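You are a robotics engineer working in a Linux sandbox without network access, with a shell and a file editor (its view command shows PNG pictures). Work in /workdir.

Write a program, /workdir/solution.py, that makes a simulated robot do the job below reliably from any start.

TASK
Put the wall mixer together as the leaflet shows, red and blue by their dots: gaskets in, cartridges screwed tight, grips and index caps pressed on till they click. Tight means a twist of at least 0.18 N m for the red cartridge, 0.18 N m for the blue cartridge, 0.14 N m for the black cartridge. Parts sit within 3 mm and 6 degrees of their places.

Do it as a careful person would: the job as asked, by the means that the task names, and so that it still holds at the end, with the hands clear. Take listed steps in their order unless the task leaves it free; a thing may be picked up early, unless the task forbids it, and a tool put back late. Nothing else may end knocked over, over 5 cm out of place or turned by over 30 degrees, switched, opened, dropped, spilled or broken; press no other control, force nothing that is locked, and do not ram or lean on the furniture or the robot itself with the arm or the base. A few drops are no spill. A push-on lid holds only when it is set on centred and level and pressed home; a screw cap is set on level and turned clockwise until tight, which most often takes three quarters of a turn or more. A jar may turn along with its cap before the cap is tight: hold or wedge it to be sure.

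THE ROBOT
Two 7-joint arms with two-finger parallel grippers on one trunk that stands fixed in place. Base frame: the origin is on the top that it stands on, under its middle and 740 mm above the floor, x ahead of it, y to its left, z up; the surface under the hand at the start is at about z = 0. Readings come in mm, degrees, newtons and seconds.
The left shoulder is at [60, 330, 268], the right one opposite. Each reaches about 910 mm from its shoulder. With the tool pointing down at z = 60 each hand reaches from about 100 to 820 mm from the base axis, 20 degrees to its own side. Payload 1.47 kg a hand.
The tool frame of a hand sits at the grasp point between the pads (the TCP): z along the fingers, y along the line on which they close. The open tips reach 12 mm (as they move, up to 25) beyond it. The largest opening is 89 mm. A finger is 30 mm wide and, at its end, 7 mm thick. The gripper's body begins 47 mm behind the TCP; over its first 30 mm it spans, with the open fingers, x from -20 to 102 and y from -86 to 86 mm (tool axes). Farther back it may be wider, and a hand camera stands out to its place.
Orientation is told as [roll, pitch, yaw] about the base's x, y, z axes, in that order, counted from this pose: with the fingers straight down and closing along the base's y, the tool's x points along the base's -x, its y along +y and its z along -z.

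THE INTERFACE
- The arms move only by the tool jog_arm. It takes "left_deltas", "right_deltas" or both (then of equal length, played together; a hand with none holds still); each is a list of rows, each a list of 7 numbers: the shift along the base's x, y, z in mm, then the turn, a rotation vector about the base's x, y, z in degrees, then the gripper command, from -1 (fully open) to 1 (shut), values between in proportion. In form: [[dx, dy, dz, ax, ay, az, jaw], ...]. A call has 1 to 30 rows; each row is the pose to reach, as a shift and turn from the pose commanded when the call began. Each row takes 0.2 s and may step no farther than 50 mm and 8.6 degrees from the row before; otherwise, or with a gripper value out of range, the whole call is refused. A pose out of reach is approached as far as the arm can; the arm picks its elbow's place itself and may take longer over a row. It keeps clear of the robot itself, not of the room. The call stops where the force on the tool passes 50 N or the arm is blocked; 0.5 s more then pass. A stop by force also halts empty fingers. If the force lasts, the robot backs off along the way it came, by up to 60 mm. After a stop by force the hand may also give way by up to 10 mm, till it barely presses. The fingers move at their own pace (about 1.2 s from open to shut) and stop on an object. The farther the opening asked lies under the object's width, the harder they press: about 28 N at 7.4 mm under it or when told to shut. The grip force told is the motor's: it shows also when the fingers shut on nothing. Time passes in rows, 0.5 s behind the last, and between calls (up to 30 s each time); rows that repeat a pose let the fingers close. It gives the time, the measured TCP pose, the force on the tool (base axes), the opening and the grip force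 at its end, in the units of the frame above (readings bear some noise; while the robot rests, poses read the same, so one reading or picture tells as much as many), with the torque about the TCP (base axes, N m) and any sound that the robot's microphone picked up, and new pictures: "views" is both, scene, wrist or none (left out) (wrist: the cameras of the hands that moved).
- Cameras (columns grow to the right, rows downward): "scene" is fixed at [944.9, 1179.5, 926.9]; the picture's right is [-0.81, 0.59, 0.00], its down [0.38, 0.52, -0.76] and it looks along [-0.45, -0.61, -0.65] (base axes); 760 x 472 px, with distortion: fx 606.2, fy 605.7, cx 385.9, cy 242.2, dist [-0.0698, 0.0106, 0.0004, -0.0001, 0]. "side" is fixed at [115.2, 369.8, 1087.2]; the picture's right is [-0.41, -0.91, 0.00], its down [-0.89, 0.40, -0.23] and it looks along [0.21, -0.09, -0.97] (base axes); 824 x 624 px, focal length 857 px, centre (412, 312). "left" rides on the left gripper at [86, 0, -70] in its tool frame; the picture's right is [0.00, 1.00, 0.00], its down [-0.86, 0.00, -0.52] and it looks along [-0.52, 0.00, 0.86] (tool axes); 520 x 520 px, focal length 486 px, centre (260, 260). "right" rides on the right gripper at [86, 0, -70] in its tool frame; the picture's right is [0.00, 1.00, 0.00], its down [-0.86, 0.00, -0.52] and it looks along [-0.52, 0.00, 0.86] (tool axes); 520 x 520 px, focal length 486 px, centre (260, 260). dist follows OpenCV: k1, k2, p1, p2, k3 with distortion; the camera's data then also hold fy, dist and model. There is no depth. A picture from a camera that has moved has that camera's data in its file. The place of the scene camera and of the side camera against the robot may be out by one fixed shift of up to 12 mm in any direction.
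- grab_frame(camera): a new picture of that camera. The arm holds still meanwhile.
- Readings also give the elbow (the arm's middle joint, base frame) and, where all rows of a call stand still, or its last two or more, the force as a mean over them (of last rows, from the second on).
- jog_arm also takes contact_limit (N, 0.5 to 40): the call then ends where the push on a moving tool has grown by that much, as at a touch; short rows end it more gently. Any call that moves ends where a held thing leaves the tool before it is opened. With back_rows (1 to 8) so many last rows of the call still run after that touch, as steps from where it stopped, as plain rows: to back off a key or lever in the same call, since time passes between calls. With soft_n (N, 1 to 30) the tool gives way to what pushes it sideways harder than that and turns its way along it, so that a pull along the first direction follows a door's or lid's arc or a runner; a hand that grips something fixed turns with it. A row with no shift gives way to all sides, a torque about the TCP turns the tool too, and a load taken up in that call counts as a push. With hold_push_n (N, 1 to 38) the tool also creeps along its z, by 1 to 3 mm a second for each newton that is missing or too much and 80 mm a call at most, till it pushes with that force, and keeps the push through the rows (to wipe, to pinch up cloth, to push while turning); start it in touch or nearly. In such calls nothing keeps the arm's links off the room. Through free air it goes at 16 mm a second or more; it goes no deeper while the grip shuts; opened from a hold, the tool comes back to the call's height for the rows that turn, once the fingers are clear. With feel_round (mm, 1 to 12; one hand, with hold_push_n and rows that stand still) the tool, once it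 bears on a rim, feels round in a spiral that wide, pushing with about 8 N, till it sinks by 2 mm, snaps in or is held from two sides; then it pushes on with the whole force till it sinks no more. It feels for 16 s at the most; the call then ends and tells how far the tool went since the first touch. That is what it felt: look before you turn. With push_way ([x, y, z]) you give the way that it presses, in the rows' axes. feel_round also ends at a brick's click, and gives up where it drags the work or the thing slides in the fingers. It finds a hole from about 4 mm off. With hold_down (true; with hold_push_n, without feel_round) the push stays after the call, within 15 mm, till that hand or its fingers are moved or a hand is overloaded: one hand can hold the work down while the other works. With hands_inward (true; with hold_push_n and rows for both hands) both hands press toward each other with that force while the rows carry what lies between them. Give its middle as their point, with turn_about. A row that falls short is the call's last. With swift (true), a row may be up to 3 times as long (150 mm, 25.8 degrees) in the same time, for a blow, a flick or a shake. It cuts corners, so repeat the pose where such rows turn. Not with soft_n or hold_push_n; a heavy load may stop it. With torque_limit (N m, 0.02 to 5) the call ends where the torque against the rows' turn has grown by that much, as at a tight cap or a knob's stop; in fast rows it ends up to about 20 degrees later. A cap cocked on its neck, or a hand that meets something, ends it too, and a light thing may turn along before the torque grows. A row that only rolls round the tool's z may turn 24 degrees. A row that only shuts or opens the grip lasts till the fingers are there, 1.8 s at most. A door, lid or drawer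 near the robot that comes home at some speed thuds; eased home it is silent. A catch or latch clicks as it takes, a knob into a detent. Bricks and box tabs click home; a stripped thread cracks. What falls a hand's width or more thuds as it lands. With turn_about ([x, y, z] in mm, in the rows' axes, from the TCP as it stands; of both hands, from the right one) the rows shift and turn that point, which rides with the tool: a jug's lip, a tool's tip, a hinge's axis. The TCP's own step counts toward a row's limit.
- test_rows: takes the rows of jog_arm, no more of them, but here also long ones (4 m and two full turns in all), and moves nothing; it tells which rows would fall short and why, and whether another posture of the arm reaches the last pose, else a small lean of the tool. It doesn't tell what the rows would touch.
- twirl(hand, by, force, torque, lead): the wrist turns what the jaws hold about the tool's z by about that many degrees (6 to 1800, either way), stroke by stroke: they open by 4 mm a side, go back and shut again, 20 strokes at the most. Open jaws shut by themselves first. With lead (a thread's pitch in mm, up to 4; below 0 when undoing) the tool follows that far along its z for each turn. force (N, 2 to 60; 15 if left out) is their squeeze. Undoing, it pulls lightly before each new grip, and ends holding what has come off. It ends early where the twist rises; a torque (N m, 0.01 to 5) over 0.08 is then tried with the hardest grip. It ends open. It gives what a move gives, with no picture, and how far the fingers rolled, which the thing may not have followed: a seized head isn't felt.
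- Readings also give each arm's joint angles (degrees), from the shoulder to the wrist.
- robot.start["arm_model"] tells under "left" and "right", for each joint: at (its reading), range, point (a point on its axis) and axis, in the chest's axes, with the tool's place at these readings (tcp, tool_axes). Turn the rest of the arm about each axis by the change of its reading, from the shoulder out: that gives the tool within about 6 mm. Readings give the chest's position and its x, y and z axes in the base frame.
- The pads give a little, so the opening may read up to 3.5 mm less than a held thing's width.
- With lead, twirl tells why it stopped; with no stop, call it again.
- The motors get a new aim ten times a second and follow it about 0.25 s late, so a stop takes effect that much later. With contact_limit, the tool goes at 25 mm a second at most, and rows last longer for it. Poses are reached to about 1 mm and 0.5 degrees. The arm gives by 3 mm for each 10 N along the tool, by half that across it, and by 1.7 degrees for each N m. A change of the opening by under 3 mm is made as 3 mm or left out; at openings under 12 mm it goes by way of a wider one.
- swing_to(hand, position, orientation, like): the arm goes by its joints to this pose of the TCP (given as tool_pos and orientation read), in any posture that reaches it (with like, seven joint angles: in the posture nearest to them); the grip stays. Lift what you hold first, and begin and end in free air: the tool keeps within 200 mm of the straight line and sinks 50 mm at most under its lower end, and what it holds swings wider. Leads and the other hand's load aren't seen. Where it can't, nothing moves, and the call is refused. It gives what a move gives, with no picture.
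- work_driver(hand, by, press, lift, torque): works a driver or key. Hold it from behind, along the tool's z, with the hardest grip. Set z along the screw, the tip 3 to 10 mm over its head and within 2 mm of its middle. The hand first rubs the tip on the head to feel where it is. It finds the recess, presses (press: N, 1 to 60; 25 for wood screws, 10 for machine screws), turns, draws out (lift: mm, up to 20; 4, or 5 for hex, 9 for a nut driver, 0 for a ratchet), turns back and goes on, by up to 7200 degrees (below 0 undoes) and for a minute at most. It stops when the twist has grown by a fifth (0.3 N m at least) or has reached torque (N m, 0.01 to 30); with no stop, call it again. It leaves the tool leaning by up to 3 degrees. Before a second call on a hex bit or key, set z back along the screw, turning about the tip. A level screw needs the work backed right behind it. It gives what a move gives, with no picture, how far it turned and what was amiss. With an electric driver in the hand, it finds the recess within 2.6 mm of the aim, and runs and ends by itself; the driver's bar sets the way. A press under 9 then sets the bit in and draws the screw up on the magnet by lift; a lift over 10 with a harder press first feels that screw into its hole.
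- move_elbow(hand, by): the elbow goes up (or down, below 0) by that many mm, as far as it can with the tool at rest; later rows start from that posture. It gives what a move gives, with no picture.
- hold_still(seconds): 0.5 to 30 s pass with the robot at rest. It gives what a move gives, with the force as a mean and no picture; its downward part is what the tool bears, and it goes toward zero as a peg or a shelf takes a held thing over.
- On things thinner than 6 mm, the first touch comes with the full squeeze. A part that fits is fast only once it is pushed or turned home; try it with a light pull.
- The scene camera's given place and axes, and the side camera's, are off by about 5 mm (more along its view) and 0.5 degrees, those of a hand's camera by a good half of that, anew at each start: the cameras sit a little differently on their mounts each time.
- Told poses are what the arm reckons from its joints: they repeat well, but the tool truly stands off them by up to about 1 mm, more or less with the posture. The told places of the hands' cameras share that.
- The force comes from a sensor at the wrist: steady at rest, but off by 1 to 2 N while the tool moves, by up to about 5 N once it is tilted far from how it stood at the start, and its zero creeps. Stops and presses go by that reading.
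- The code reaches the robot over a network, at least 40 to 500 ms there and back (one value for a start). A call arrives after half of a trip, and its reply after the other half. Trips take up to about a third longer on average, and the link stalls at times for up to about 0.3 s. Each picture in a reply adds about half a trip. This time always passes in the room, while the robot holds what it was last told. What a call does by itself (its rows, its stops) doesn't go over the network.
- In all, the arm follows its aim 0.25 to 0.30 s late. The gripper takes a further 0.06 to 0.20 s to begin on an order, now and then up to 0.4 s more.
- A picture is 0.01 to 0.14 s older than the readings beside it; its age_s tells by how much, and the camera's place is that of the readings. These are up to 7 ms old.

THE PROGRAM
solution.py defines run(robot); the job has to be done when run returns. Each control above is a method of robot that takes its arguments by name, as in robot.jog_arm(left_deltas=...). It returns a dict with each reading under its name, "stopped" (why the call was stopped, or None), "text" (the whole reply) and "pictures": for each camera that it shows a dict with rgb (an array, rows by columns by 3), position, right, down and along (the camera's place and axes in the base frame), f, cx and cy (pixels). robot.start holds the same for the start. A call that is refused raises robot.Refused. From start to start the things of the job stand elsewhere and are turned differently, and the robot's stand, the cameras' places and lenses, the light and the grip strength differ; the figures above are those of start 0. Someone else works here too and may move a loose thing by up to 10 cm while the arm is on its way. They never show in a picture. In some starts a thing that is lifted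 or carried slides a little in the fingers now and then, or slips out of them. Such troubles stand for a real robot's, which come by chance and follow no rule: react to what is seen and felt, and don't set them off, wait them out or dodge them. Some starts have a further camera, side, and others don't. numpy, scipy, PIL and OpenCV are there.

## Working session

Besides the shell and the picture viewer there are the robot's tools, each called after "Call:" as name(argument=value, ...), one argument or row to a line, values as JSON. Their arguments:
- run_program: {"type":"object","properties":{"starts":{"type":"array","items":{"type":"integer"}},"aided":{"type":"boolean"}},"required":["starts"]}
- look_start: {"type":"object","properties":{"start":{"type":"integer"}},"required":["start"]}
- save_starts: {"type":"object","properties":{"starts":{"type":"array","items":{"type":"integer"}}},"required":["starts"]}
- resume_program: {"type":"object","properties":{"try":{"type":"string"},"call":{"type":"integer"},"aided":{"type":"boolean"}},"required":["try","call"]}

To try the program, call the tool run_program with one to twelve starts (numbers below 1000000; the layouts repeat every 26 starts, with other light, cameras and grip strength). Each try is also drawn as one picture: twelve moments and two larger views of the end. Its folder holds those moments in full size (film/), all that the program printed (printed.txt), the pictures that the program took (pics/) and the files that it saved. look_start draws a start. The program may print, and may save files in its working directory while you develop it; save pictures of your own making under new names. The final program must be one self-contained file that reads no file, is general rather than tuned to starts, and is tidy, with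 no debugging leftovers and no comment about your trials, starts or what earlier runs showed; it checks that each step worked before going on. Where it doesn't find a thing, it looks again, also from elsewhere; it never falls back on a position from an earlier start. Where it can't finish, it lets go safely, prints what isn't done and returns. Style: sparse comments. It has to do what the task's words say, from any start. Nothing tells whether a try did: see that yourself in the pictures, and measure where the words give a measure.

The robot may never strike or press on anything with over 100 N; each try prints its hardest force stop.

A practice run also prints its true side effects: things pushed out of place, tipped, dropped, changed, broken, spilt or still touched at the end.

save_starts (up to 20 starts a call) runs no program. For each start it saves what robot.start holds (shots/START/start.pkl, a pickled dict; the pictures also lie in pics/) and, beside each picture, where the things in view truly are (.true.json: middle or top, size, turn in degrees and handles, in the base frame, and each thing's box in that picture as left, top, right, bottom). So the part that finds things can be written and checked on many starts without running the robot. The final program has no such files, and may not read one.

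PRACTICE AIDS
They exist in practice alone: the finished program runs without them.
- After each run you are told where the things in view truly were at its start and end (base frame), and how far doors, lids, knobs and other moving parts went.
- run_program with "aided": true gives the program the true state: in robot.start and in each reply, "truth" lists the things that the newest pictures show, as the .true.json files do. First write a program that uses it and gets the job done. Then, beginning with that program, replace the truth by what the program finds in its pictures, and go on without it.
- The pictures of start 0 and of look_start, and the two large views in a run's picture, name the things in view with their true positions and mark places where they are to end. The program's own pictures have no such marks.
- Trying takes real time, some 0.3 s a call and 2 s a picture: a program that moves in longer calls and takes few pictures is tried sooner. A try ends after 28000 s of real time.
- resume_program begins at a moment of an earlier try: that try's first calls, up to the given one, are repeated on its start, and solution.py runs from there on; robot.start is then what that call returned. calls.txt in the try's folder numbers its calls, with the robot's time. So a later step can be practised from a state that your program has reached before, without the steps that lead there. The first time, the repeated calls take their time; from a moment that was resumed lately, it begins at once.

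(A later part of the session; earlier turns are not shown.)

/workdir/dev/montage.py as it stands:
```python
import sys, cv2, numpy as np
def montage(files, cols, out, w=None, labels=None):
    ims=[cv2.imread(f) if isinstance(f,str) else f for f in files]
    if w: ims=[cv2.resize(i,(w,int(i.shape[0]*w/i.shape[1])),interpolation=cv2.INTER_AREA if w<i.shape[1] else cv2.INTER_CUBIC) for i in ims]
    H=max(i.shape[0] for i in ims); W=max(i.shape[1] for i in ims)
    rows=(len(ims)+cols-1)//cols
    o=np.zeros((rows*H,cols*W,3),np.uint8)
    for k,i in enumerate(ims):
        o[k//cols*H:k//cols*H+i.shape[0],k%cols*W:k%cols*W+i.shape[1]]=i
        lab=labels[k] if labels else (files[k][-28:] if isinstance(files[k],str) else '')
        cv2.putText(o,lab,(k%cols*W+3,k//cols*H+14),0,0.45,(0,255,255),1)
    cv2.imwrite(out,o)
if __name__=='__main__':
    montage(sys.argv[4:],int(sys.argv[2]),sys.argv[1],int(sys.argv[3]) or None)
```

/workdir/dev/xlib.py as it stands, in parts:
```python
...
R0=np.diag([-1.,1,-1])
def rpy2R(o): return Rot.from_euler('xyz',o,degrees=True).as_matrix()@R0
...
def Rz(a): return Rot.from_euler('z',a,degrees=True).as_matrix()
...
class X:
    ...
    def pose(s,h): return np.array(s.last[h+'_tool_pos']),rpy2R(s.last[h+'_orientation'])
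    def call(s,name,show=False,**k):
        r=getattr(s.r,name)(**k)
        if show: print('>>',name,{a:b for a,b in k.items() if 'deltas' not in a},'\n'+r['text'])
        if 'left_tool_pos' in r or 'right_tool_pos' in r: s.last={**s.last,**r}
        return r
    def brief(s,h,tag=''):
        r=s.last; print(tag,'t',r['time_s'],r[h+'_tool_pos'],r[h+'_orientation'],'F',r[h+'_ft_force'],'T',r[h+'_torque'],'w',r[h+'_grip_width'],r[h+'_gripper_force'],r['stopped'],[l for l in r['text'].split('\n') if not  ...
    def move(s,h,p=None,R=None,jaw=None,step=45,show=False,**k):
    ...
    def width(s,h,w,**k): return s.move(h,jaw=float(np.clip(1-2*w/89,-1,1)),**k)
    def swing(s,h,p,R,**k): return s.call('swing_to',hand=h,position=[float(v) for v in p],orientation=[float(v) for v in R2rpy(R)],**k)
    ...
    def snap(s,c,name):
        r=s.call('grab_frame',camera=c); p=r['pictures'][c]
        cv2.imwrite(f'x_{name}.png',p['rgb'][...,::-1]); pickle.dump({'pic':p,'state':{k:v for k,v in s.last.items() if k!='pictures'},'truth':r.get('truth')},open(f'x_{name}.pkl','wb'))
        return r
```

Call:
run_program(
  starts=[0],
  aided=true,
)

```text
start 0: the program ran to its end; ended at 72 s after 46 calls; force stops 0; side effects: none; picture: runs/003_start0/film.png
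truly, at the start (base frame, mm): fibre gasket middle [406.0, 497.0, 20.0], turned -139.0 degrees; chrome sleeve middle [261.0, 297.0, 16.0], turned -178.0 degrees; fibre gasket middle [353.0, 452.0, 20.0], turned -139.0 degrees; chrome sleeve middle [233.0, -25.0, 16.0], turned -16.0 degrees; chrome sleeve middle [109.0, 13.0, 16.0], turned 147.0 degrees; red cartridge middle [511.0, 384.0, 13.0], turned -83.0 degrees; red banded grip middle [54.0, 178.0, 15.0], turned -73.0 degrees; red index cap middle [598.0, 659.0, 5.0], turned -50.0 degrees; blue cartridge middle [712.0, 387.0, 13.0], turned 91.0 degrees; blue banded grip middle [272.0, 60.0, 15.0], turned -170.0 degrees; blue index cap middle [664.0, 550.0, 5.0], turned -54.0 degrees; black cartridge middle [415.0, 433.0, 32.0], turned -105.0 degrees; black diverter grip middle [204.0, 100.0, 14.0], turned 55.0 degrees; wall mixer leaflet middle [520.0, 14.0, 133.0], turned -129.0 degrees; cartridge block middle [397.0, 455.0, 11.0], turned -139.0 degrees
truly, at the end (base frame, mm): fibre gasket middle [406.0, 497.0, 20.0], turned -139.0 degrees; chrome sleeve middle [261.0, 297.0, 16.0], turned -178.0 degrees; fibre gasket middle [353.0, 452.0, 20.0], turned -139.0 degrees; chrome sleeve middle [233.0, -25.0, 16.0], turned -16.0 degrees; chrome sleeve middle [109.0, 13.0, 16.0], turned 147.0 degrees; red cartridge middle [511.0, 384.0, 13.0], turned -83.0 degrees; red banded grip middle [54.0, 178.0, 15.0], turned -73.0 degrees; red index cap middle [598.0, 659.0, 5.0], turned -50.0 degrees; blue cartridge middle [712.0, 387.0, 13.0], turned 91.0 degrees; blue banded grip middle [272.0, 60.0, 15.0], turned -170.0 degrees; blue index cap middle [664.0, 550.0, 5.0], turned -54.0 degrees; black cartridge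 middle [415.0, 433.0, 32.0], turned -105.0 degrees; black diverter grip middle [204.0, 100.0, 14.0], turned 55.0 degrees; wall mixer leaflet middle [520.0, 14.0, 133.0], turned -129.0 degrees
pole t 69.2 [400.3, 10.3, 449.0] [1.3, -25.1, 170.7] F [-0.1, 0.3, 0.1] T [-0.04, -0.03, 0.01] w 88.9 0.1 None ['left hand out of reach, approached as far as the arm can: row 6 (row 6: the arm is stretched; short by 6.0 mm and 2.0 degrees)', "left joints allow a turn about the tool's z of: [210.0, -150.0]"]
pole2 t 70.9 [400.0, 10.3, 449.0] [1.4, -25.2, 170.7] F [0.0, 0.3, -0.1] T [-0.05, 0.01, 0.02] w 88.9 0.0 None ['left hand out of reach, approached as far as the arm can: row 1 (row 1: the arm is stretched; short by 40.0 mm and 7.0 degrees)', "left joints allow a turn about the tool's z of: [210.0, -150.0]"]
```

```bash
cd /workdir && d=runs/003_start0; python3 dev/montage.py tmp/m.png 3 0 $d/x_{cal320,cal200,cal140,mid_top,mid_50,red_50,block_top,gask_top,gask_45}.png;  python3 dev/montage.py tmp/m2.png 3 0 $d/x_{redc_top,bluec_top,cap_55,parts,grip_50,sleeve_50,pole,red_top}.png
```

```text
(no output)
```

View /workdir/tmp/m.png

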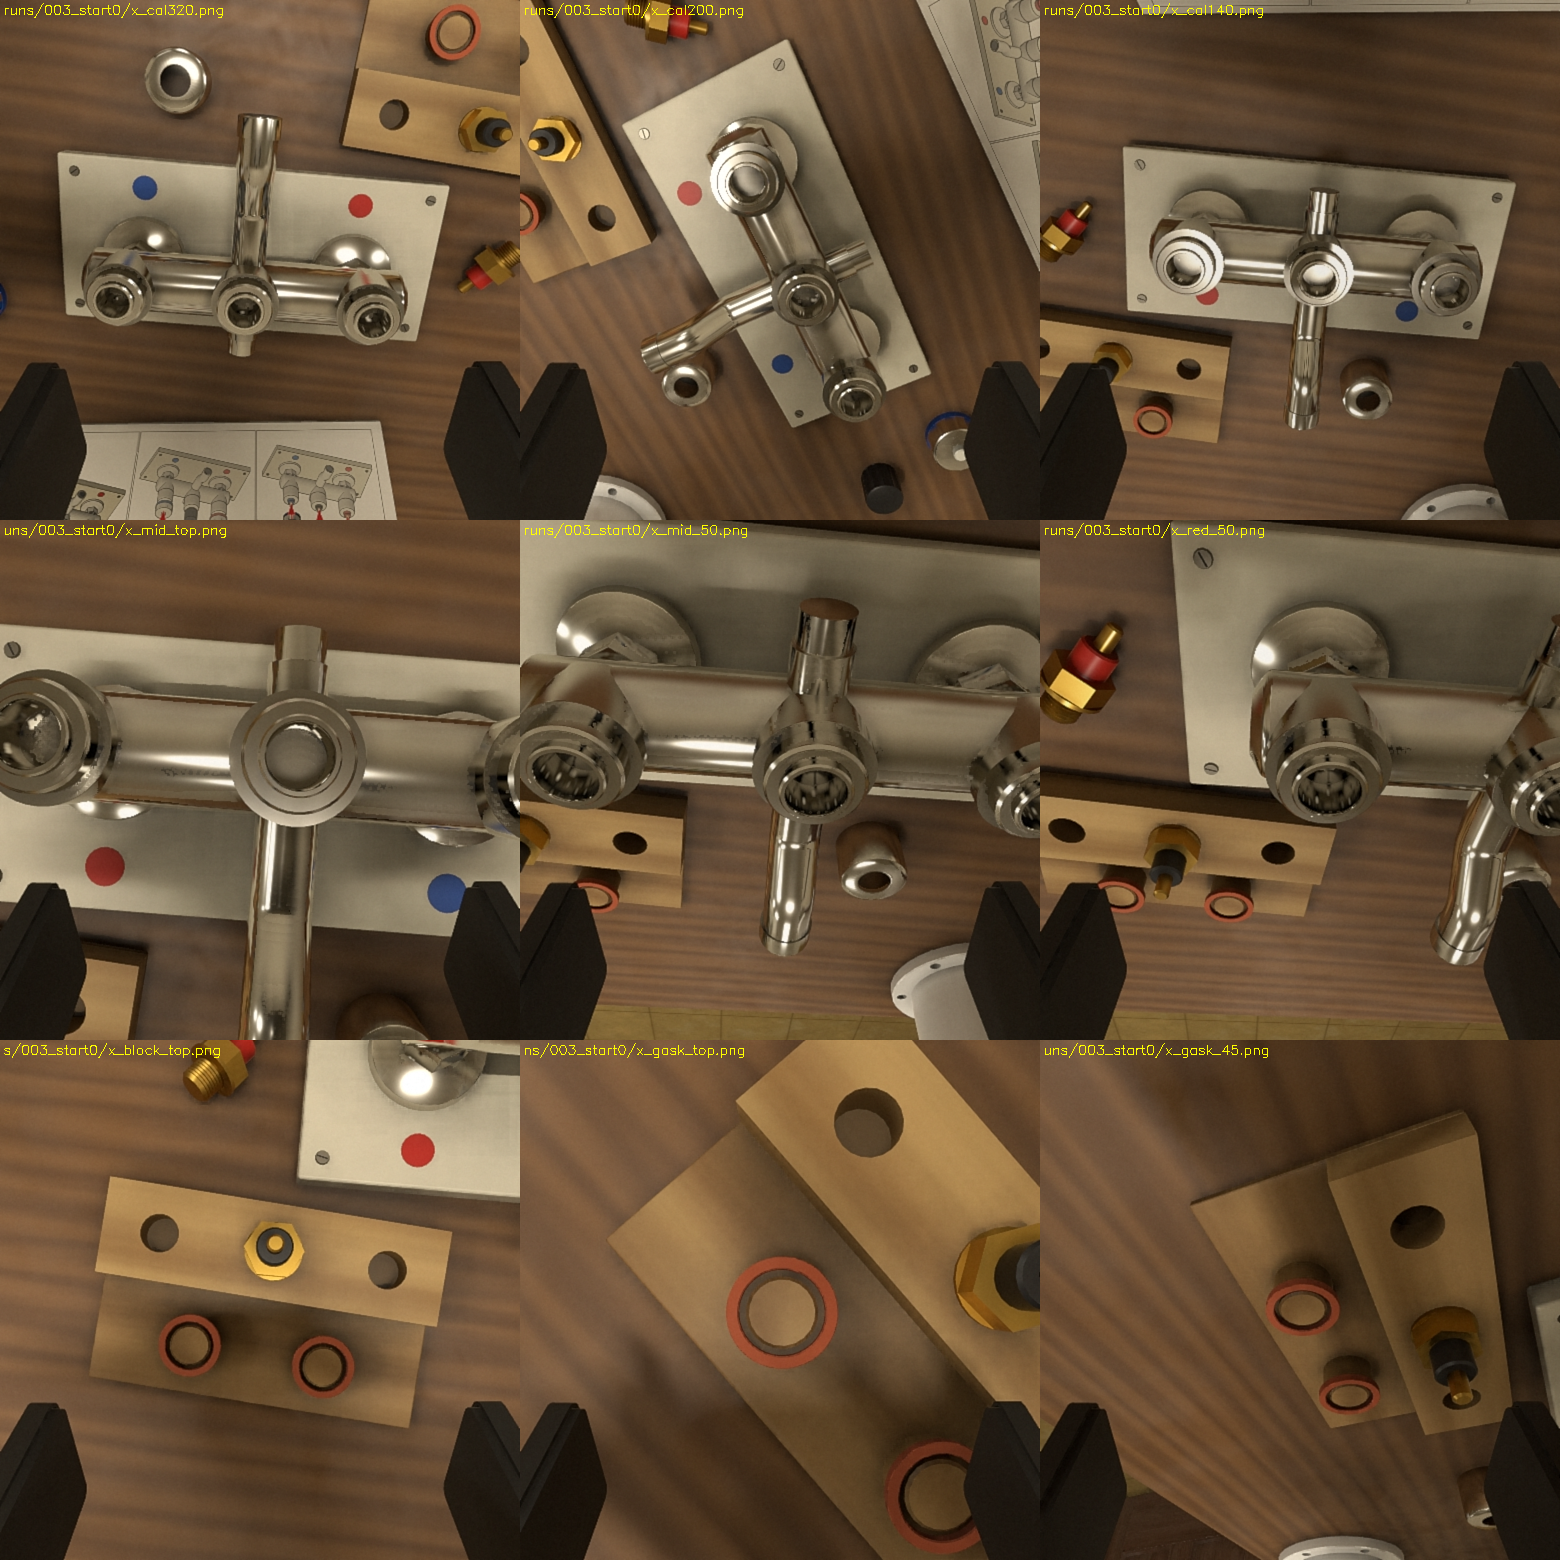

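View /workdir/tmp/m2.png

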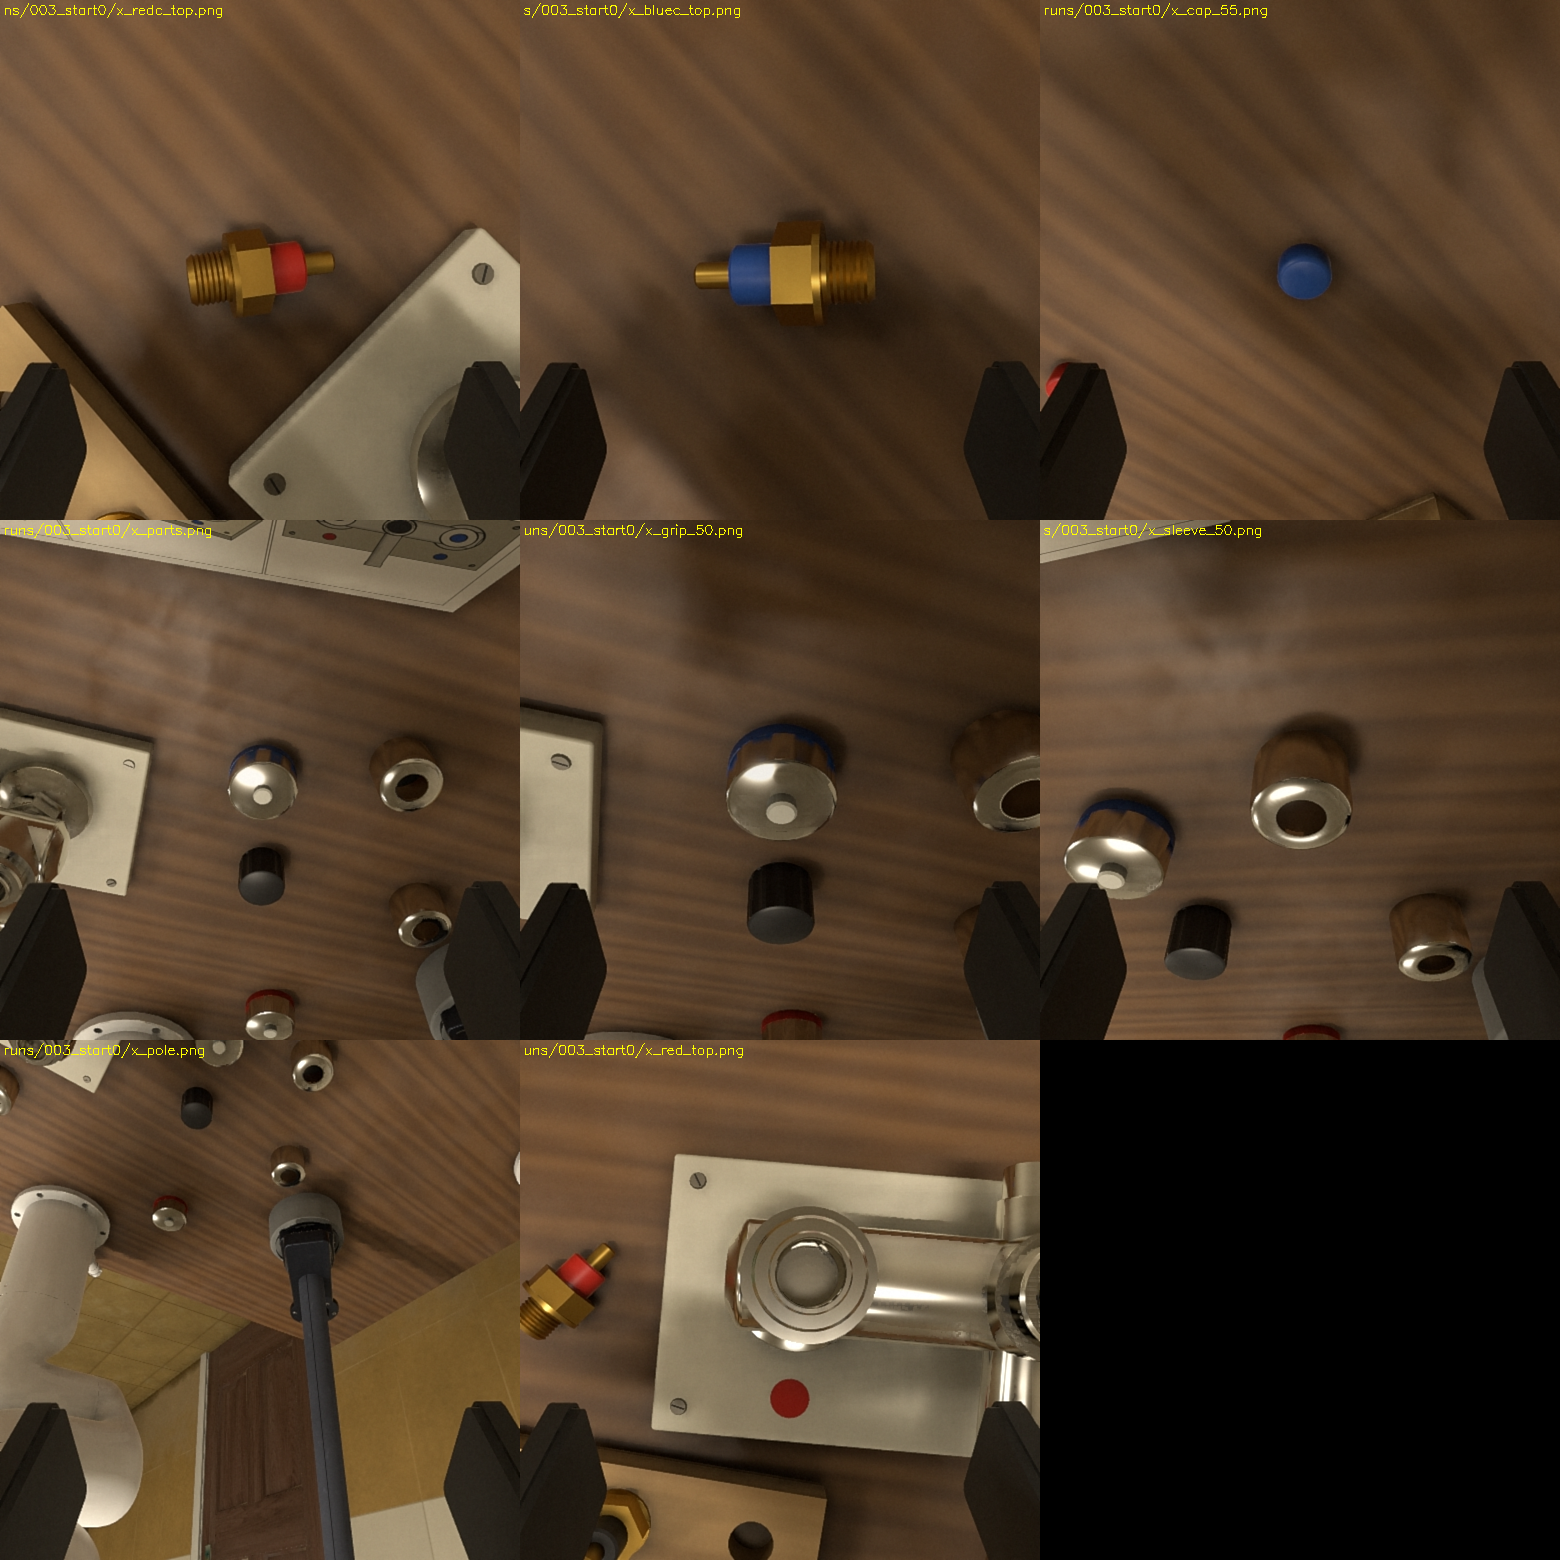

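```bash
cd /workdir && cat > dev/vis0.py <<'E'
import sys; sys.path.insert(0,'/workdir/dev')
from xlib import *
from montage import montage
import glob
from scipy.optimize import least_squares
from scipy.ndimage import map_coordinates
class V:
    def __init__(s,f,h='left'):
        d=pickle.load(open(f,'rb')); p=d['pic']; s.rgb=p['rgb']; s.f=p['f']; s.c=np.array([p['cx'],p['cy']])-0.5
        s.p0=np.array(p['position']); s.R0=Rot.from_matrix(np.array([p['right'],p['down'],p['along']]).T).as_matrix()
        s.tp=np.array(d['state'][h+'_tool_pos']); s.tR=rpy2R(d['state'][h+'_orientation']); s.name=f.split('x_')[-1][:-4]; s.state=d['state']; s.fix(np.zeros(6))
    def fix(s,m): s.p=s.p0+s.R0@m[:3]; s.R=s.R0@Rot.from_rotvec(m[3:6],degrees=True).as_matrix(); return s
    def proj(s,P):
        q=(np.asarray(P)-s.p)@s.R; return q[...,:2]/q[...,2:]*s.f+s.c
    def ray(s,uv): 
        uv=np.asarray(uv,float); return np.concatenate([(uv-s.c)/s.f,np.ones(uv.shape[:-1]+(1,))],-1)@s.R.T
    def hit(s,uv,z):
        d=s.ray(uv); return s.p+d*((z-s.p[2])/d[...,2:])
    def rect(s,c,half,res,ang=0):
        g=np.arange(-half,half+1e-6,res); X,Y=np.meshgrid(g,-g); P=np.stack([X,Y,0*X],-1)@Rz(ang).T+c
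        uv=s.proj(P).astype(np.float32); return cv2.remap(s.rgb,uv[...,0],uv[...,1],cv2.INTER_CUBIC)
def circ(c,r,n=48):
    a=np.linspace(0,2*np.pi,n,endpoint=False); return np.asarray(c)+r*np.stack([np.cos(a),np.sin(a),0*a],-1)
def fitcirc(v,c,r,w=3,it=3):
    c=np.array(c,float); im=v.rgb.astype(float)
    for k in range(it):
        a=np.linspace(0,2*np.pi,60,endpoint=False); u=np.stack([np.cos(a),np.sin(a),0*a],-1); t=r+np.linspace(-w,w,61)
        uv=v.proj(c+u[:,None]*t[None,:,None])
        if uv.min()<0 or uv.max()>519: return None
        g=sum(np.gradient(map_coordinates(im[...,j],[uv[...,1],uv[...,0]],order=3),axis=1)**2 for j in range(3))
        tt=t[g.argmax(1)]
        s=least_squares(lambda x:u[:,:2]@x[:2]+x[2]-tt,[0,0,r],loss='cauchy',f_scale=.2); c[:2]+=s.x[:2]; r=s.x[2]; w=max(w*.6,.8)
    return c,r,np.mean(abs(s.fun)<.35)
E
cat > tmp/a.py <<'E'
from vis0 import *
vs=[V(f) for f in sorted(glob.glob('runs/003_start0/x_*.pkl')+glob.glob('runs/002_start0/x_mix*.pkl'))]
D={v.name:v for v in vs}
print(np.mean([v.tR.T@(v.p0-v.tp) for v in vs],0),np.std([v.tR.T@(v.p0-v.tp) for v in vs],0),np.mean([v.tR.T@v.R0 for v in vs],0).round(4))
v=D['cal320']; P=v.hit([[360,205],[145,187],[75,171],[430,201],[80,302],[404,327]],12); rad=[8,8,3.5,3.5,3.5,3.5]
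m=np.zeros(6)
for it in range(4):
    obs=[]
    for v in vs:
        v.fix(m)
        for j in range(6):
            if ((P[j]-v.p)@v.R)[2]<50: continue
            o=fitcirc(v,P[j],rad[j],w=5 if j<2 else 2.5)
            if o and o[2]>.8 and abs(o[1]-rad[j])<1: obs.append((v,j,v.proj(o[0]),o[1]))
    def res(x):
        return np.concatenate([v.fix(x[:6]).proj(x[6+3*j:9+3*j])-uv for v,j,uv,_ in obs]+[x[:3]/10,x[3:6],(x[6:]-P.ravel())/100])
    s=least_squares(res,np.r_[m,P.ravel()],loss='soft_l1',f_scale=.5); m=s.x[:6];P=s.x[6:].reshape(-1,3)
    print(len(obs),m.round(2),np.sqrt(np.mean(s.fun[:2*len(obs)]**2)))
print(P.round(2),[np.mean([o[3] for o in obs if o[1]==j]).round(2) for j in range(6)])
c=P[2:].mean(0); u=P[1]-P[0]; a=np.degrees(np.arctan2(u[1],u[0])); print(c,a,((P-c)@Rz(a)).round(2))
pickle.dump((m,c,a),open('tmp/cal0.pkl','wb'))
E
export PYTHONPATH=dev; python3 tmp/a.py
```

```text
Traceback (most recent call last):
  File "/workdir/tmp/a.py", line 1, in <module>
    from vis0 import *
  File "/workdir/dev/vis0.py", line 2, in <module>
    from xlib import *
  File "/workdir/dev/xlib.py", line 1, in <module>
    import numpy as np, cv2, pickle, json
ModuleNotFoundError: No module named 'cv2'
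```

```bash
cd /workdir && cat >> dev/vis0.py <<'E'
def rz_map(vs,centres,rs,zs):
    acc=np.zeros((len(zs),len(rs)));n=0
    a=np.linspace(0,2*np.pi,72,endpoint=False); u=np.stack([np.cos(a),np.sin(a),0*a],-1)
    for v in vs:
        im=cv2.GaussianBlur(np.sqrt(v.rgb.astype(np.float32)),(0,0),.6)
        g=np.sqrt((cv2.Scharr(im,-1,1,0)**2+cv2.Scharr(im,-1,0,1)**2).sum(2))/32; g=g/(g+1.)
        for c in centres:
            q=(np.array(c)+[0,0,zs.mean()]-v.p)@v.R
            if q[2]<50 or q[2]>400 or max(abs(q[:2])+rs.max())/q[2]>.53: continue
            P=np.array(c)+rs[None,:,None,None]*u[None,None]+zs[:,None,None,None]*np.array([0,0,1.])
            uv=v.proj(P); acc+=map_coordinates(g,[uv[...,1],uv[...,0]],order=1).mean(2)/q[2];n+=1
    return acc,n
def peaks(acc,rs,zs,k=10):
    from scipy.ndimage import maximum_filter
    i,j=np.nonzero(acc==maximum_filter(acc,5)); o=np.argsort(-acc[i,j])[:k]
    return [(round(float(rs[j[q]]),2),round(float(zs[i[q]]),2),round(float(acc[i[q],j[q]]/acc.max()),2)) for q in o]
E
cat > tmp/a.py <<'E'
from vis0 import *
m,c,a=pickle.load(open('tmp/cal0.pkl','rb'))
vs=[V(f).fix(m) for f in sorted(glob.glob('runs/003_start0/x_*.pkl')+glob.glob('runs/002_start0/x_mix*.pkl'))]
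D={v.name:v for v in vs}
c[2]=0
rs=np.arange(6,26,.15); zs=np.arange(70,110,.3); ims=[]
for k in (-78,0,78):
    acc,n=rz_map(vs,[c+Rz(a)@[k,0,0]],rs,zs); print(k,n,peaks(acc,rs,zs))
    ims.append(cv2.applyColorMap(cv2.resize((acc[::-1]/acc.max()*255).astype(np.uint8),(500,500)),cv2.COLORMAP_JET))
for n,k in (('red_50',-78),('red_top',-78),('mid_top',0)):
    uv=D[n].proj(c+Rz(a)@[k,0,90]); ims.append(cv2.resize(cv2.getRectSubPix(D[n].rgb,(160,160),tuple(uv)),(500,500),interpolation=cv2.INTER_CUBIC)[::-1,::-1,::-1])
montage(ims,3,'tmp/m.png')
for n,cc,r1,z1 in (('gasket',[406,497,0],20,30),('grip',[272,60,0],26,36),('sleeve',[233,-25,0],24,36),('black',[204,100,0],20,36)):
    rs=np.arange(3,r1,.15); zs=np.arange(-2,z1,.3)
    acc,k=rz_map(vs,[cc],rs,zs); print(n,k,peaks(acc,rs,zs,7))
im=[D['bluec_top'].rect([712,387,13],35,.1,91),D['redc_top'].rect([511,384,13],35,.1,-83)]
for i in im:
    i[:]=np.clip(i*1.5,0,255)
    for t in range(0,701,50): i[t,::4]=255; i[::4,t]=255
montage([i[...,::-1] for i in im],2,'tmp/m2.png')
E
./py tmp/a.py
```

```text
-78 9 [(9.0, 88.3, 1.0), (8.7, 95.2, 1.0), (8.4, 97.0, 0.99), (8.25, 81.7, 0.99), (9.3, 85.9, 0.99), (7.95, 90.7, 0.98), (9.15, 79.6, 0.97), (9.15, 83.5, 0.97), (8.55, 78.7, 0.97), (6.0, 70.3, 0.97)]
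0 10 [(9.15, 88.6, 1.0), (9.3, 86.2, 1.0), (9.3, 84.4, 0.99), (9.75, 76.0, 0.98), (8.1, 90.7, 0.97), (9.15, 79.9, 0.97), (8.4, 83.2, 0.97), (6.0, 83.8, 0.97), (8.55, 95.5, 0.96), (9.75, 73.6, 0.96)]
78 8 [(6.6, 82.6, 1.0), (6.0, 79.6, 1.0), (6.0, 85.3, 0.98), (6.9, 87.7, 0.98), (6.6, 86.8, 0.98), (6.0, 70.0, 0.95), (8.55, 73.6, 0.95), (6.0, 72.7, 0.94), (6.0, 71.5, 0.94), (7.95, 75.7, 0.94)]
gasket 4 [(12.45, 20.8, 1.0), (9.75, 20.2, 0.99), (12.75, 17.2, 0.87), (9.75, 23.2, 0.86), (14.1, 4.0, 0.83), (10.65, 3.4, 0.81), (14.4, 1.0, 0.79)]
grip 3 [(6.15, 28.0, 1.0), (21.9, 22.0, 0.83), (3.0, 17.2, 0.7), (3.0, 18.4, 0.69), (3.0, 13.9, 0.68), (3.0, 2.8, 0.68), (5.4, 22.0, 0.67)]
sleeve 2 [(9.75, 31.0, 1.0), (19.35, 28.9, 0.83), (3.0, 18.1, 0.61), (3.0, 12.7, 0.6), (8.25, 35.5, 0.57), (4.35, 10.6, 0.55), (5.4, 9.1, 0.53)]
black 3 [(16.5, 26.5, 1.0), (17.1, 0.1, 0.83), (3.0, 17.2, 0.72), (3.0, 16.0, 0.72), (17.55, 7.0, 0.65), (17.55, 6.1, 0.65), (5.7, 14.2, 0.61)]
```

View /workdir/tmp/m.png

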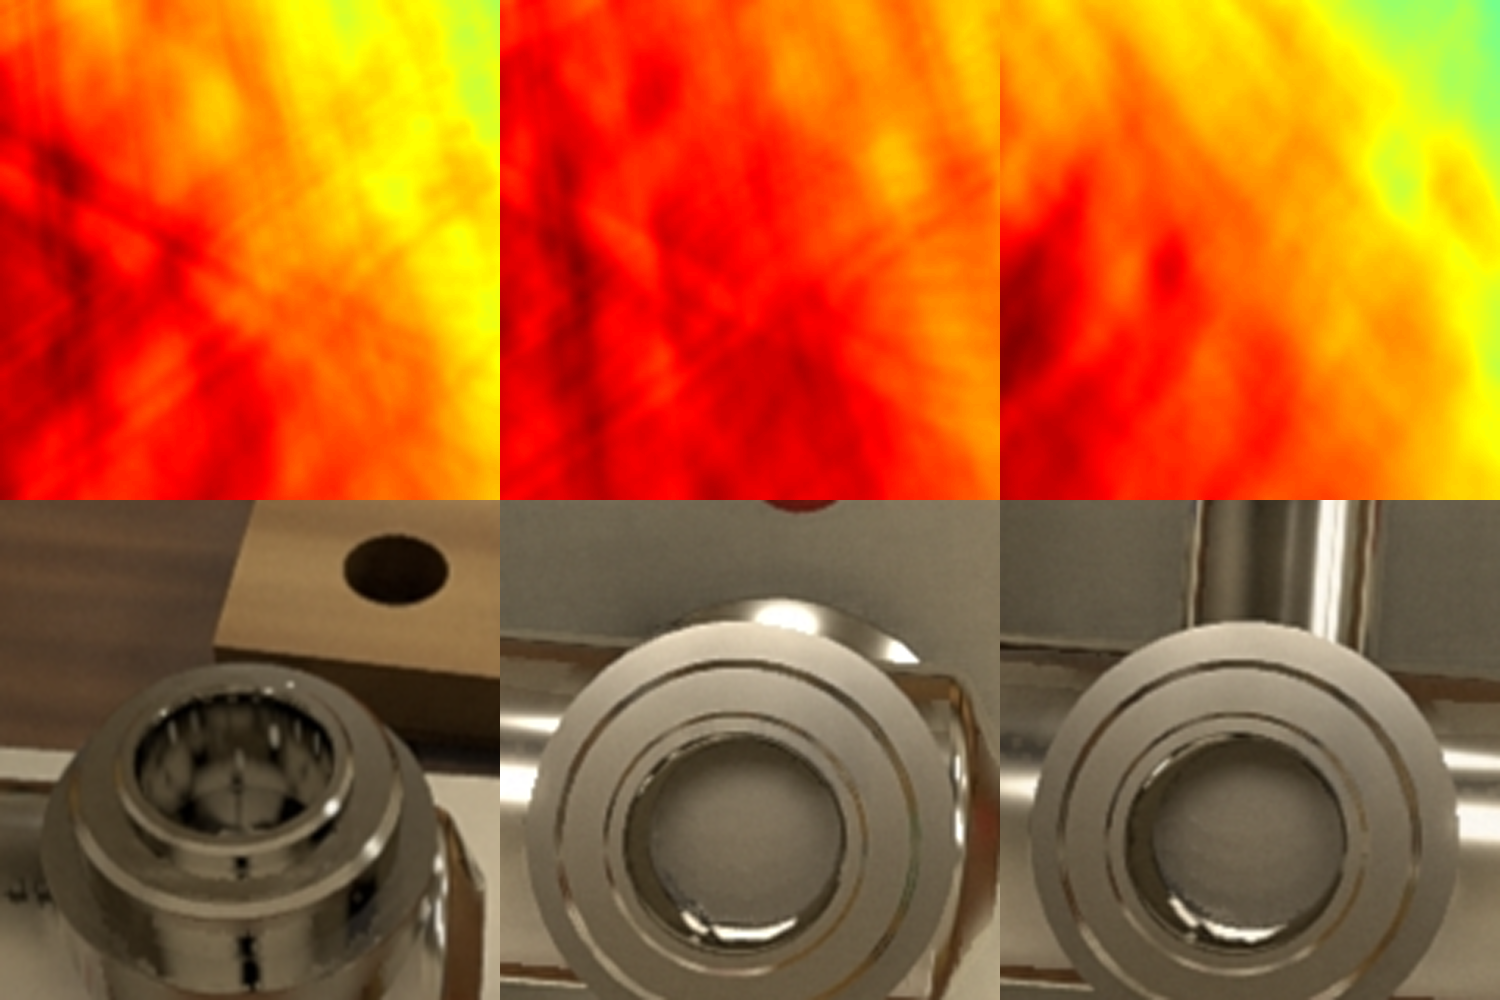

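View /workdir/tmp/m2.png

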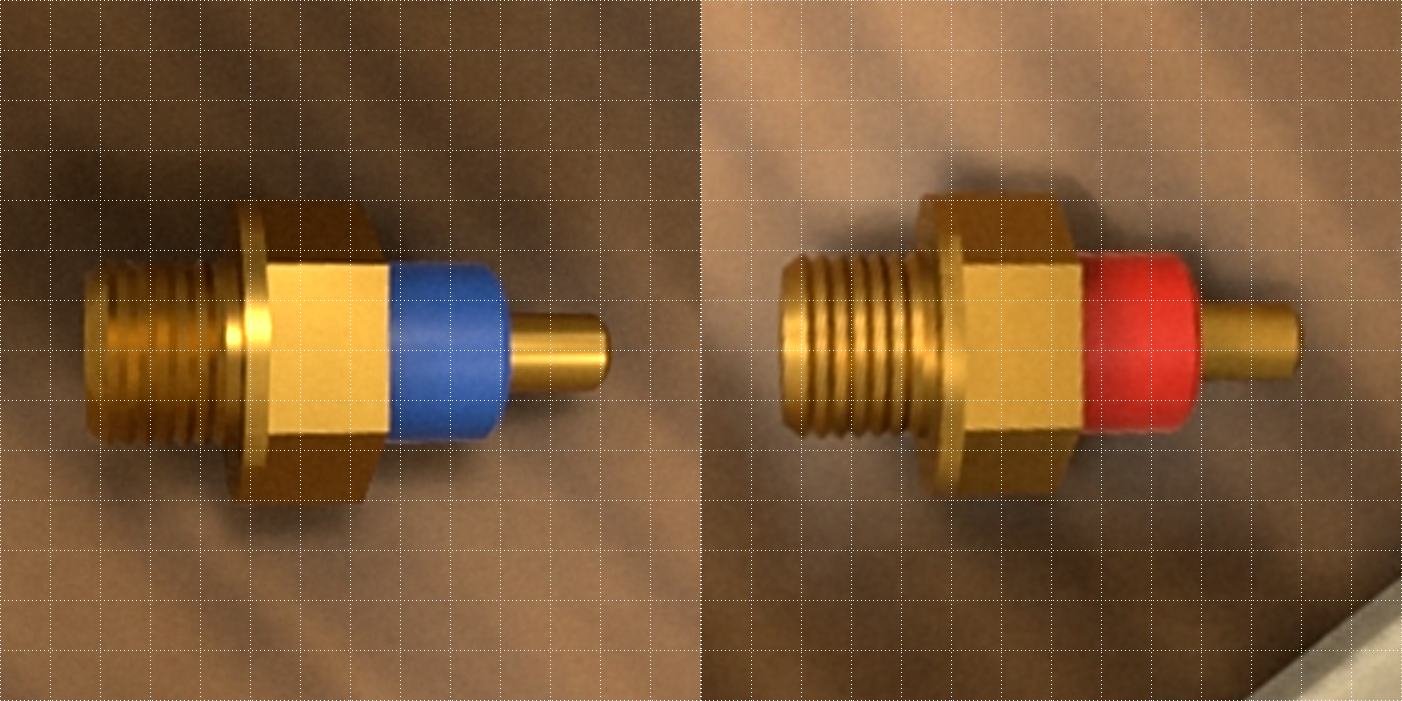

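```bash
cd /workdir && cat > tmp/a.py <<'E'
from vis0 import *
m,c,a=pickle.load(open('tmp/cal0.pkl','rb'))
vs=[V(f).fix(m) for f in sorted(glob.glob('runs/003_start0/x_*.pkl')+glob.glob('runs/002_start0/x_mix*.pkl'))]
D={v.name:v for v in vs}
c[2]=0
for n,k in (('red_top',-78),('mid_top',0),('mixer2',0)):
    for r,z in((20,82),(16,88)):
        o=fitcirc(D[n],c+Rz(a)@[k,6.5,z],r,1.8); print(n,((o[0]-c)@Rz(a)).round(2),o[1:])
rs=np.arange(6,26,.15); zs=np.arange(70,110,.3); ims=[]
for k in (-78,0,78):
    acc,n=rz_map(vs,[c+Rz(a)@[k,6.5,0]],rs,zs); print(k,n,peaks(acc,rs,zs))
    ims.append(cv2.applyColorMap(cv2.resize(((acc[::-1]/acc.max())**2*255).astype(np.uint8),(400,400)),cv2.COLORMAP_JET))
montage(ims,3,'tmp/m.png')
v=D['block_top']; B=np.array([397,455,0])
for uv,z in (([159,193],21),([387,230],21),([189,305],22),([323,327],22)):
    o=fitcirc(v,v.hit(uv,z),10 if z==21 else 16,2); print(((o[0]-B)@Rz(-139)).round(2),o[1:])
print(((v.hit([[109,137],[452,192],[436,286],[95,231]],21)-B)@Rz(-139)).round(1),((v.hit([[90,335],[409,388]],2)-B)@Rz(-139)).round(1))
v=D['cal320']; print(((v.hit([[58,154],[449,186],[416,340],[67,314]],15)-c)@Rz(a)).round(1))
def tri(*o):
    A=0;b=0
    for n,uv in o:
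        d=D[n].ray(uv);d/=np.linalg.norm(d);M=np.eye(3)-np.outer(d,d);A=A+M;b=b+M@D[n].p
    return np.linalg.solve(A,b)
print('spout',((tri(('cal320',[260,117]),('cal200',[126,360]),('cal140',[261,424]))-c)@Rz(a)).round(1))
print('back',((tri(('cal320',[240,353]),('cal200',[347,253]),('cal140',[285,192]))-c)@Rz(a)).round(1))
E
./py tmp/a.py
```

```text
red_top [-78.     6.94  82.  ] (np.float64(20.191956915995092), np.float64(0.5666666666666667))
red_top [-77.85   6.52  88.  ] (np.float64(15.504350185019065), np.float64(0.5166666666666667))
mid_top [-1.18  7.87 82.  ] (np.float64(20.24181533314452), np.float64(0.5333333333333333))
mid_top [-0.39  6.37 88.  ] (np.float64(15.267733379628291), np.float64(0.48333333333333334))
mixer2 [ 0.21  6.9  82.  ] (np.float64(20.035131570990416), np.float64(0.5166666666666667))
mixer2 [ 0.51  5.97 88.  ] (np.float64(14.726711016850079), np.float64(0.5))
-78 9 [(10.35, 94.9, 1.0), (8.25, 86.5, 0.87), (9.45, 100.9, 0.87), (9.45, 102.4, 0.87), (9.9, 102.1, 0.86), (7.5, 104.8, 0.83), (10.5, 79.0, 0.83), (10.35, 73.6, 0.83), (6.6, 103.3, 0.83), (7.35, 102.7, 0.83)]
0 10 [(10.2, 94.9, 1.0), (8.4, 97.6, 0.87), (8.1, 86.8, 0.84), (8.4, 82.3, 0.84), (8.25, 90.4, 0.84), (8.55, 92.5, 0.83), (8.4, 79.9, 0.83), (9.9, 102.7, 0.82), (9.75, 108.1, 0.81), (8.4, 77.2, 0.81)]
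78 8 [(7.5, 90.4, 1.0), (8.7, 94.0, 1.0), (9.15, 95.2, 1.0), (10.5, 70.9, 0.99), (9.45, 92.5, 0.98), (11.1, 83.8, 0.95), (9.6, 76.3, 0.94), (9.0, 87.4, 0.93), (7.8, 83.5, 0.92), (6.0, 77.5, 0.92)]
[-59.09  29.43  21.  ] (np.float64(9.961667231183258), np.float64(1.0))
[60.3  28.72 21.  ] (np.float64(9.97461573971117), np.float64(1.0))
[-34.7  -25.55  22.  ] (np.float64(15.975283400893263), np.float64(0.9666666666666667))
[ 35.12 -26.02  22.  ] (np.float64(15.989453512799296), np.float64(0.9666666666666667))
[[-89.2  53.9  21. ]
 [ 90.5  53.1  21. ]
 [ 89.9   3.8  21. ]
 [-88.9   4.7  21. ]] [[-89.2 -52.9   2. ]
 [ 90.8 -54.5   2. ]]
[[ 138.4  -62.1   15. ]
 [-139.3  -62.9   15. ]
 [-139.8   62.    15. ]
 [ 138.3   62.5   15. ]]
spout [  -0.3 -103.5   84.2]
back [-0.1 54.2 67.1]
```

View /workdir/tmp/m.png

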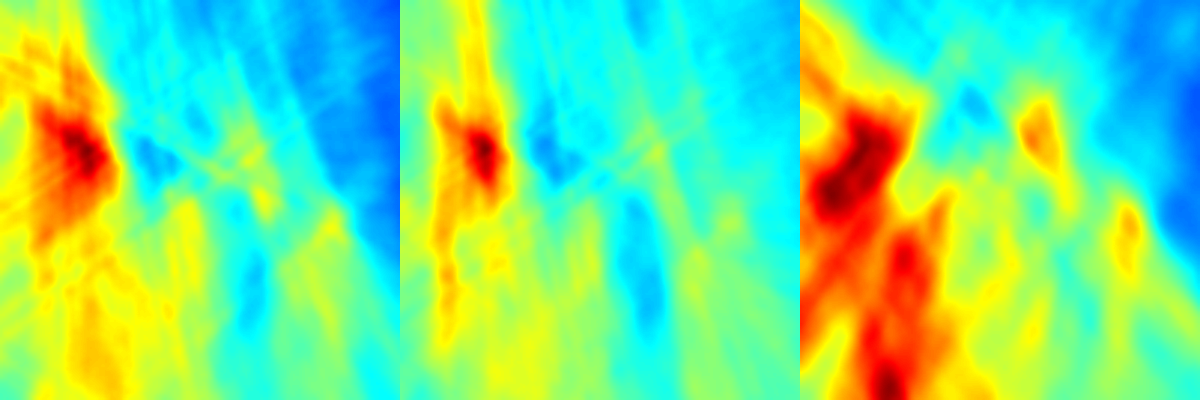

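```bash
cd /workdir && cat > tmp/a.py <<'E'
from vis0 import *
from scipy.optimize import minimize
m,c,a=pickle.load(open('tmp/cal0.pkl','rb'))
vs=[V(f).fix(m) for f in sorted(glob.glob('runs/003_start0/x_*.pkl')+glob.glob('runs/002_start0/x_mix*.pkl'))]
D={v.name:v for v in vs}
c[2]=0
L=[(n,k) for n in ('cal320','cal200','cal140','cal260','cal080','cal141','mixer','mixer2') for k in (-1,0,1)]+[('red_50',-1),('red_top',-1),('mid_50',0),('mid_top',0)]
for v in vs:
    im=cv2.GaussianBlur(np.sqrt(v.rgb.astype(np.float32).mean(2)),(0,0),.6); gx,gy=cv2.Scharr(im,-1,1,0)/32,cv2.Scharr(im,-1,0,1)/32; g=np.hypot(gx,gy)+.5; v.gx=gx/g;v.gy=gy/g
def score(x):
    X,Y,z,r=x;s=0
    for n,k in L:
        v=D[n];uv=v.proj(circ(c+Rz(a)@[k*X,Y,z],r,72)); t=np.roll(uv,1,0)-np.roll(uv,-1,0); t/=np.linalg.norm(t,axis=1)[:,None]
        gx,gy=[map_coordinates(g,[uv[:,1],uv[:,0]],order=1) for g in(v.gx,v.gy)]
        s+=np.mean(abs(gx*t[:,1]-gy*t[:,0])-abs(gx*t[:,0]+gy*t[:,1]))
    return -s/len(L)
out=[]
for r in (9.5,11,12,15.5,17,20):
    for z in (84,88,92,96,99):
        o=minimize(score,[78,7.5,z,r],method='Nelder-Mead',options=dict(initial_simplex=np.array([78,7.5,z,r])+np.r_[np.zeros((1,4)),np.eye(4)*.7],xatol=.03,fatol=1e-4)); out.append((round(o.fun,3),*o.x.round(2).tolist()))
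for o in sorted(out)[:22]: print(o)
E
./py tmp/a.py
```

```text
(np.float64(-0.505), 77.92, 8.62, 98.65, 10.23)
(np.float64(-0.505), 77.93, 8.62, 98.66, 10.22)
(np.float64(-0.505), 77.93, 8.62, 98.66, 10.24)
(np.float64(-0.505), 77.94, 8.61, 98.65, 10.22)
(np.float64(-0.505), 77.94, 8.61, 98.65, 10.23)
(np.float64(-0.505), 77.94, 8.61, 98.68, 10.23)
(np.float64(-0.435), 78.04, 8.51, 94.79, 17.14)
(np.float64(-0.435), 78.04, 8.51, 94.81, 17.15)
(np.float64(-0.435), 78.04, 8.52, 94.81, 17.14)
(np.float64(-0.435), 78.05, 8.51, 94.79, 17.16)
(np.float64(-0.435), 78.05, 8.51, 94.8, 17.15)
(np.float64(-0.435), 78.05, 8.51, 94.8, 17.16)
(np.float64(-0.403), 78.01, 8.52, 88.06, 20.9)
(np.float64(-0.403), 78.02, 8.52, 88.04, 20.91)
(np.float64(-0.403), 78.02, 8.53, 88.06, 20.91)
(np.float64(-0.391), 78.05, 8.49, 95.77, 15.82)
(np.float64(-0.349), 78.74, 9.23, 95.27, 16.49)
(np.float64(-0.332), 77.8, 9.05, 96.7, 16.11)
(np.float64(-0.311), 77.93, 8.4, 94.76, 12.14)
(np.float64(-0.311), 77.96, 8.38, 94.74, 12.12)
(np.float64(-0.254), 77.87, 8.53, 89.05, 17.43)
(np.float64(-0.249), 77.88, 8.32, 88.38, 17.32)
```

```bash
cd /workdir && cat >> dev/xlib.py <<'E'
def tip(w): return 12+np.sqrt(55**2-(w/2-9)**2)-42.04
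def down(yaw): return Rz(yaw)@R0
def fine(x,h,p,R,n=2):
    for i in range(n+1):
        x.move(h,p,R)
        if np.linalg.norm(x.pose(h)[0]-p)<.25: break
def rows(x,h,rs,**k): return x.call('jog_arm',**{h+'_deltas':[[float(v) for v in r]+([x.jaw[h]] if len(r)==6 else []) for r in rs]},**k)
MC=np.array([383.45,253.54,0]); MA=-134.95
def seat(k): return MC+Rz(MA)@[78*k,8.5,0]
Z=np.array([0,0,1.])
E
cat > dev/e3.py <<'E'
def run(robot):
    x=X(robot); h='left'
    x.move('right',[400,-330,380])
    R=down(180)
    x.swing(h,[520,560,150],R); x.brief(h,'swing'); print(x.last['left_joint angles'])
    x.call('hold_still',seconds=1); x.brief(h,'still')
    rows(x,h,[[0]*6]); x.brief(h,'zero')
    for d in ([.3,0,0],[.3,0,0],[.3,0,0],[-.9,0,0],[0,.5,0],[0,-.5,0],[0,0,-40],[0,0,-40]):
        rows(x,h,[d+[0,0,0]]); x.brief(h,str(d))
    x.width(h,32); x.brief(h,'w32')
    x.move(h,[520,560,35],R); x.move(h,[520,560,15],R,step=1,contact_limit=3); x.brief(h,'touch32')
    x.move(h,[520,560,120],R); x.width(h,44); x.brief(h,'w44')
    R=down(135)
    g=np.array([406,497,0.])
    fine(x,h,g+Z*70,R); x.snap(h,'g0')
    fine(x,h,g+Z*(17.5+tip(31)),R); x.brief(h,'at gasket')
    x.width(h,29); x.brief(h,'grip'); x.snap(h,'g1')
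    x.move(h,g+Z*160,R); x.brief(h,'lift'); x.snap(h,'g2')
    x.move(h,seat(-1)+Z*160,R); fine(x,h,seat(-1)+Z*(102+tip(31)),R); x.brief(h,'over'); x.snap(h,'g3')
    x.move(h,seat(-1)+Z*(90+tip(31)),R,step=.6,contact_limit=3); x.brief(h,'down'); x.snap(h,'g4')
    x.width(h,44); x.brief(h,'open'); x.move(h,seat(-1)+Z*160,R); x.snap(h,'g5')
    R=down(165)
    g=np.array([415,433,0.])
    x.move(h,g+Z*160,R);fine(x,h,g+Z*90,R); x.snap(h,'c0')
    fine(x,h,g+Z*(23.5+tip(28)),R); x.width(h,18); x.brief(h,'grip'); x.snap(h,'c1')
    x.move(h,g+Z*170,R); x.brief(h,'lift'); x.snap(h,'c2')
    x.move(h,seat(0)+Z*170,R); fine(x,h,seat(0)+Z*(102+17.5+tip(28)),R); x.brief(h,'over'); x.snap(h,'c3')
    x.move(h,seat(0)+Z*(80+17.5+tip(28)),R,step=.8,contact_limit=3); x.brief(h,'down'); x.snap(h,'c4')
    x.call('twirl',hand=h,by=1800,force=15,torque=0.22,lead=1.5); x.brief(h,'twirl'); r=x.snap(h,'c5')
    print([t for t in r['truth'] if 'black c' in t['name'] or 'gasket' in t['name']])
E
cat dev/xlib.py dev/e3.py > solution.py
```

```text
(no output)
```

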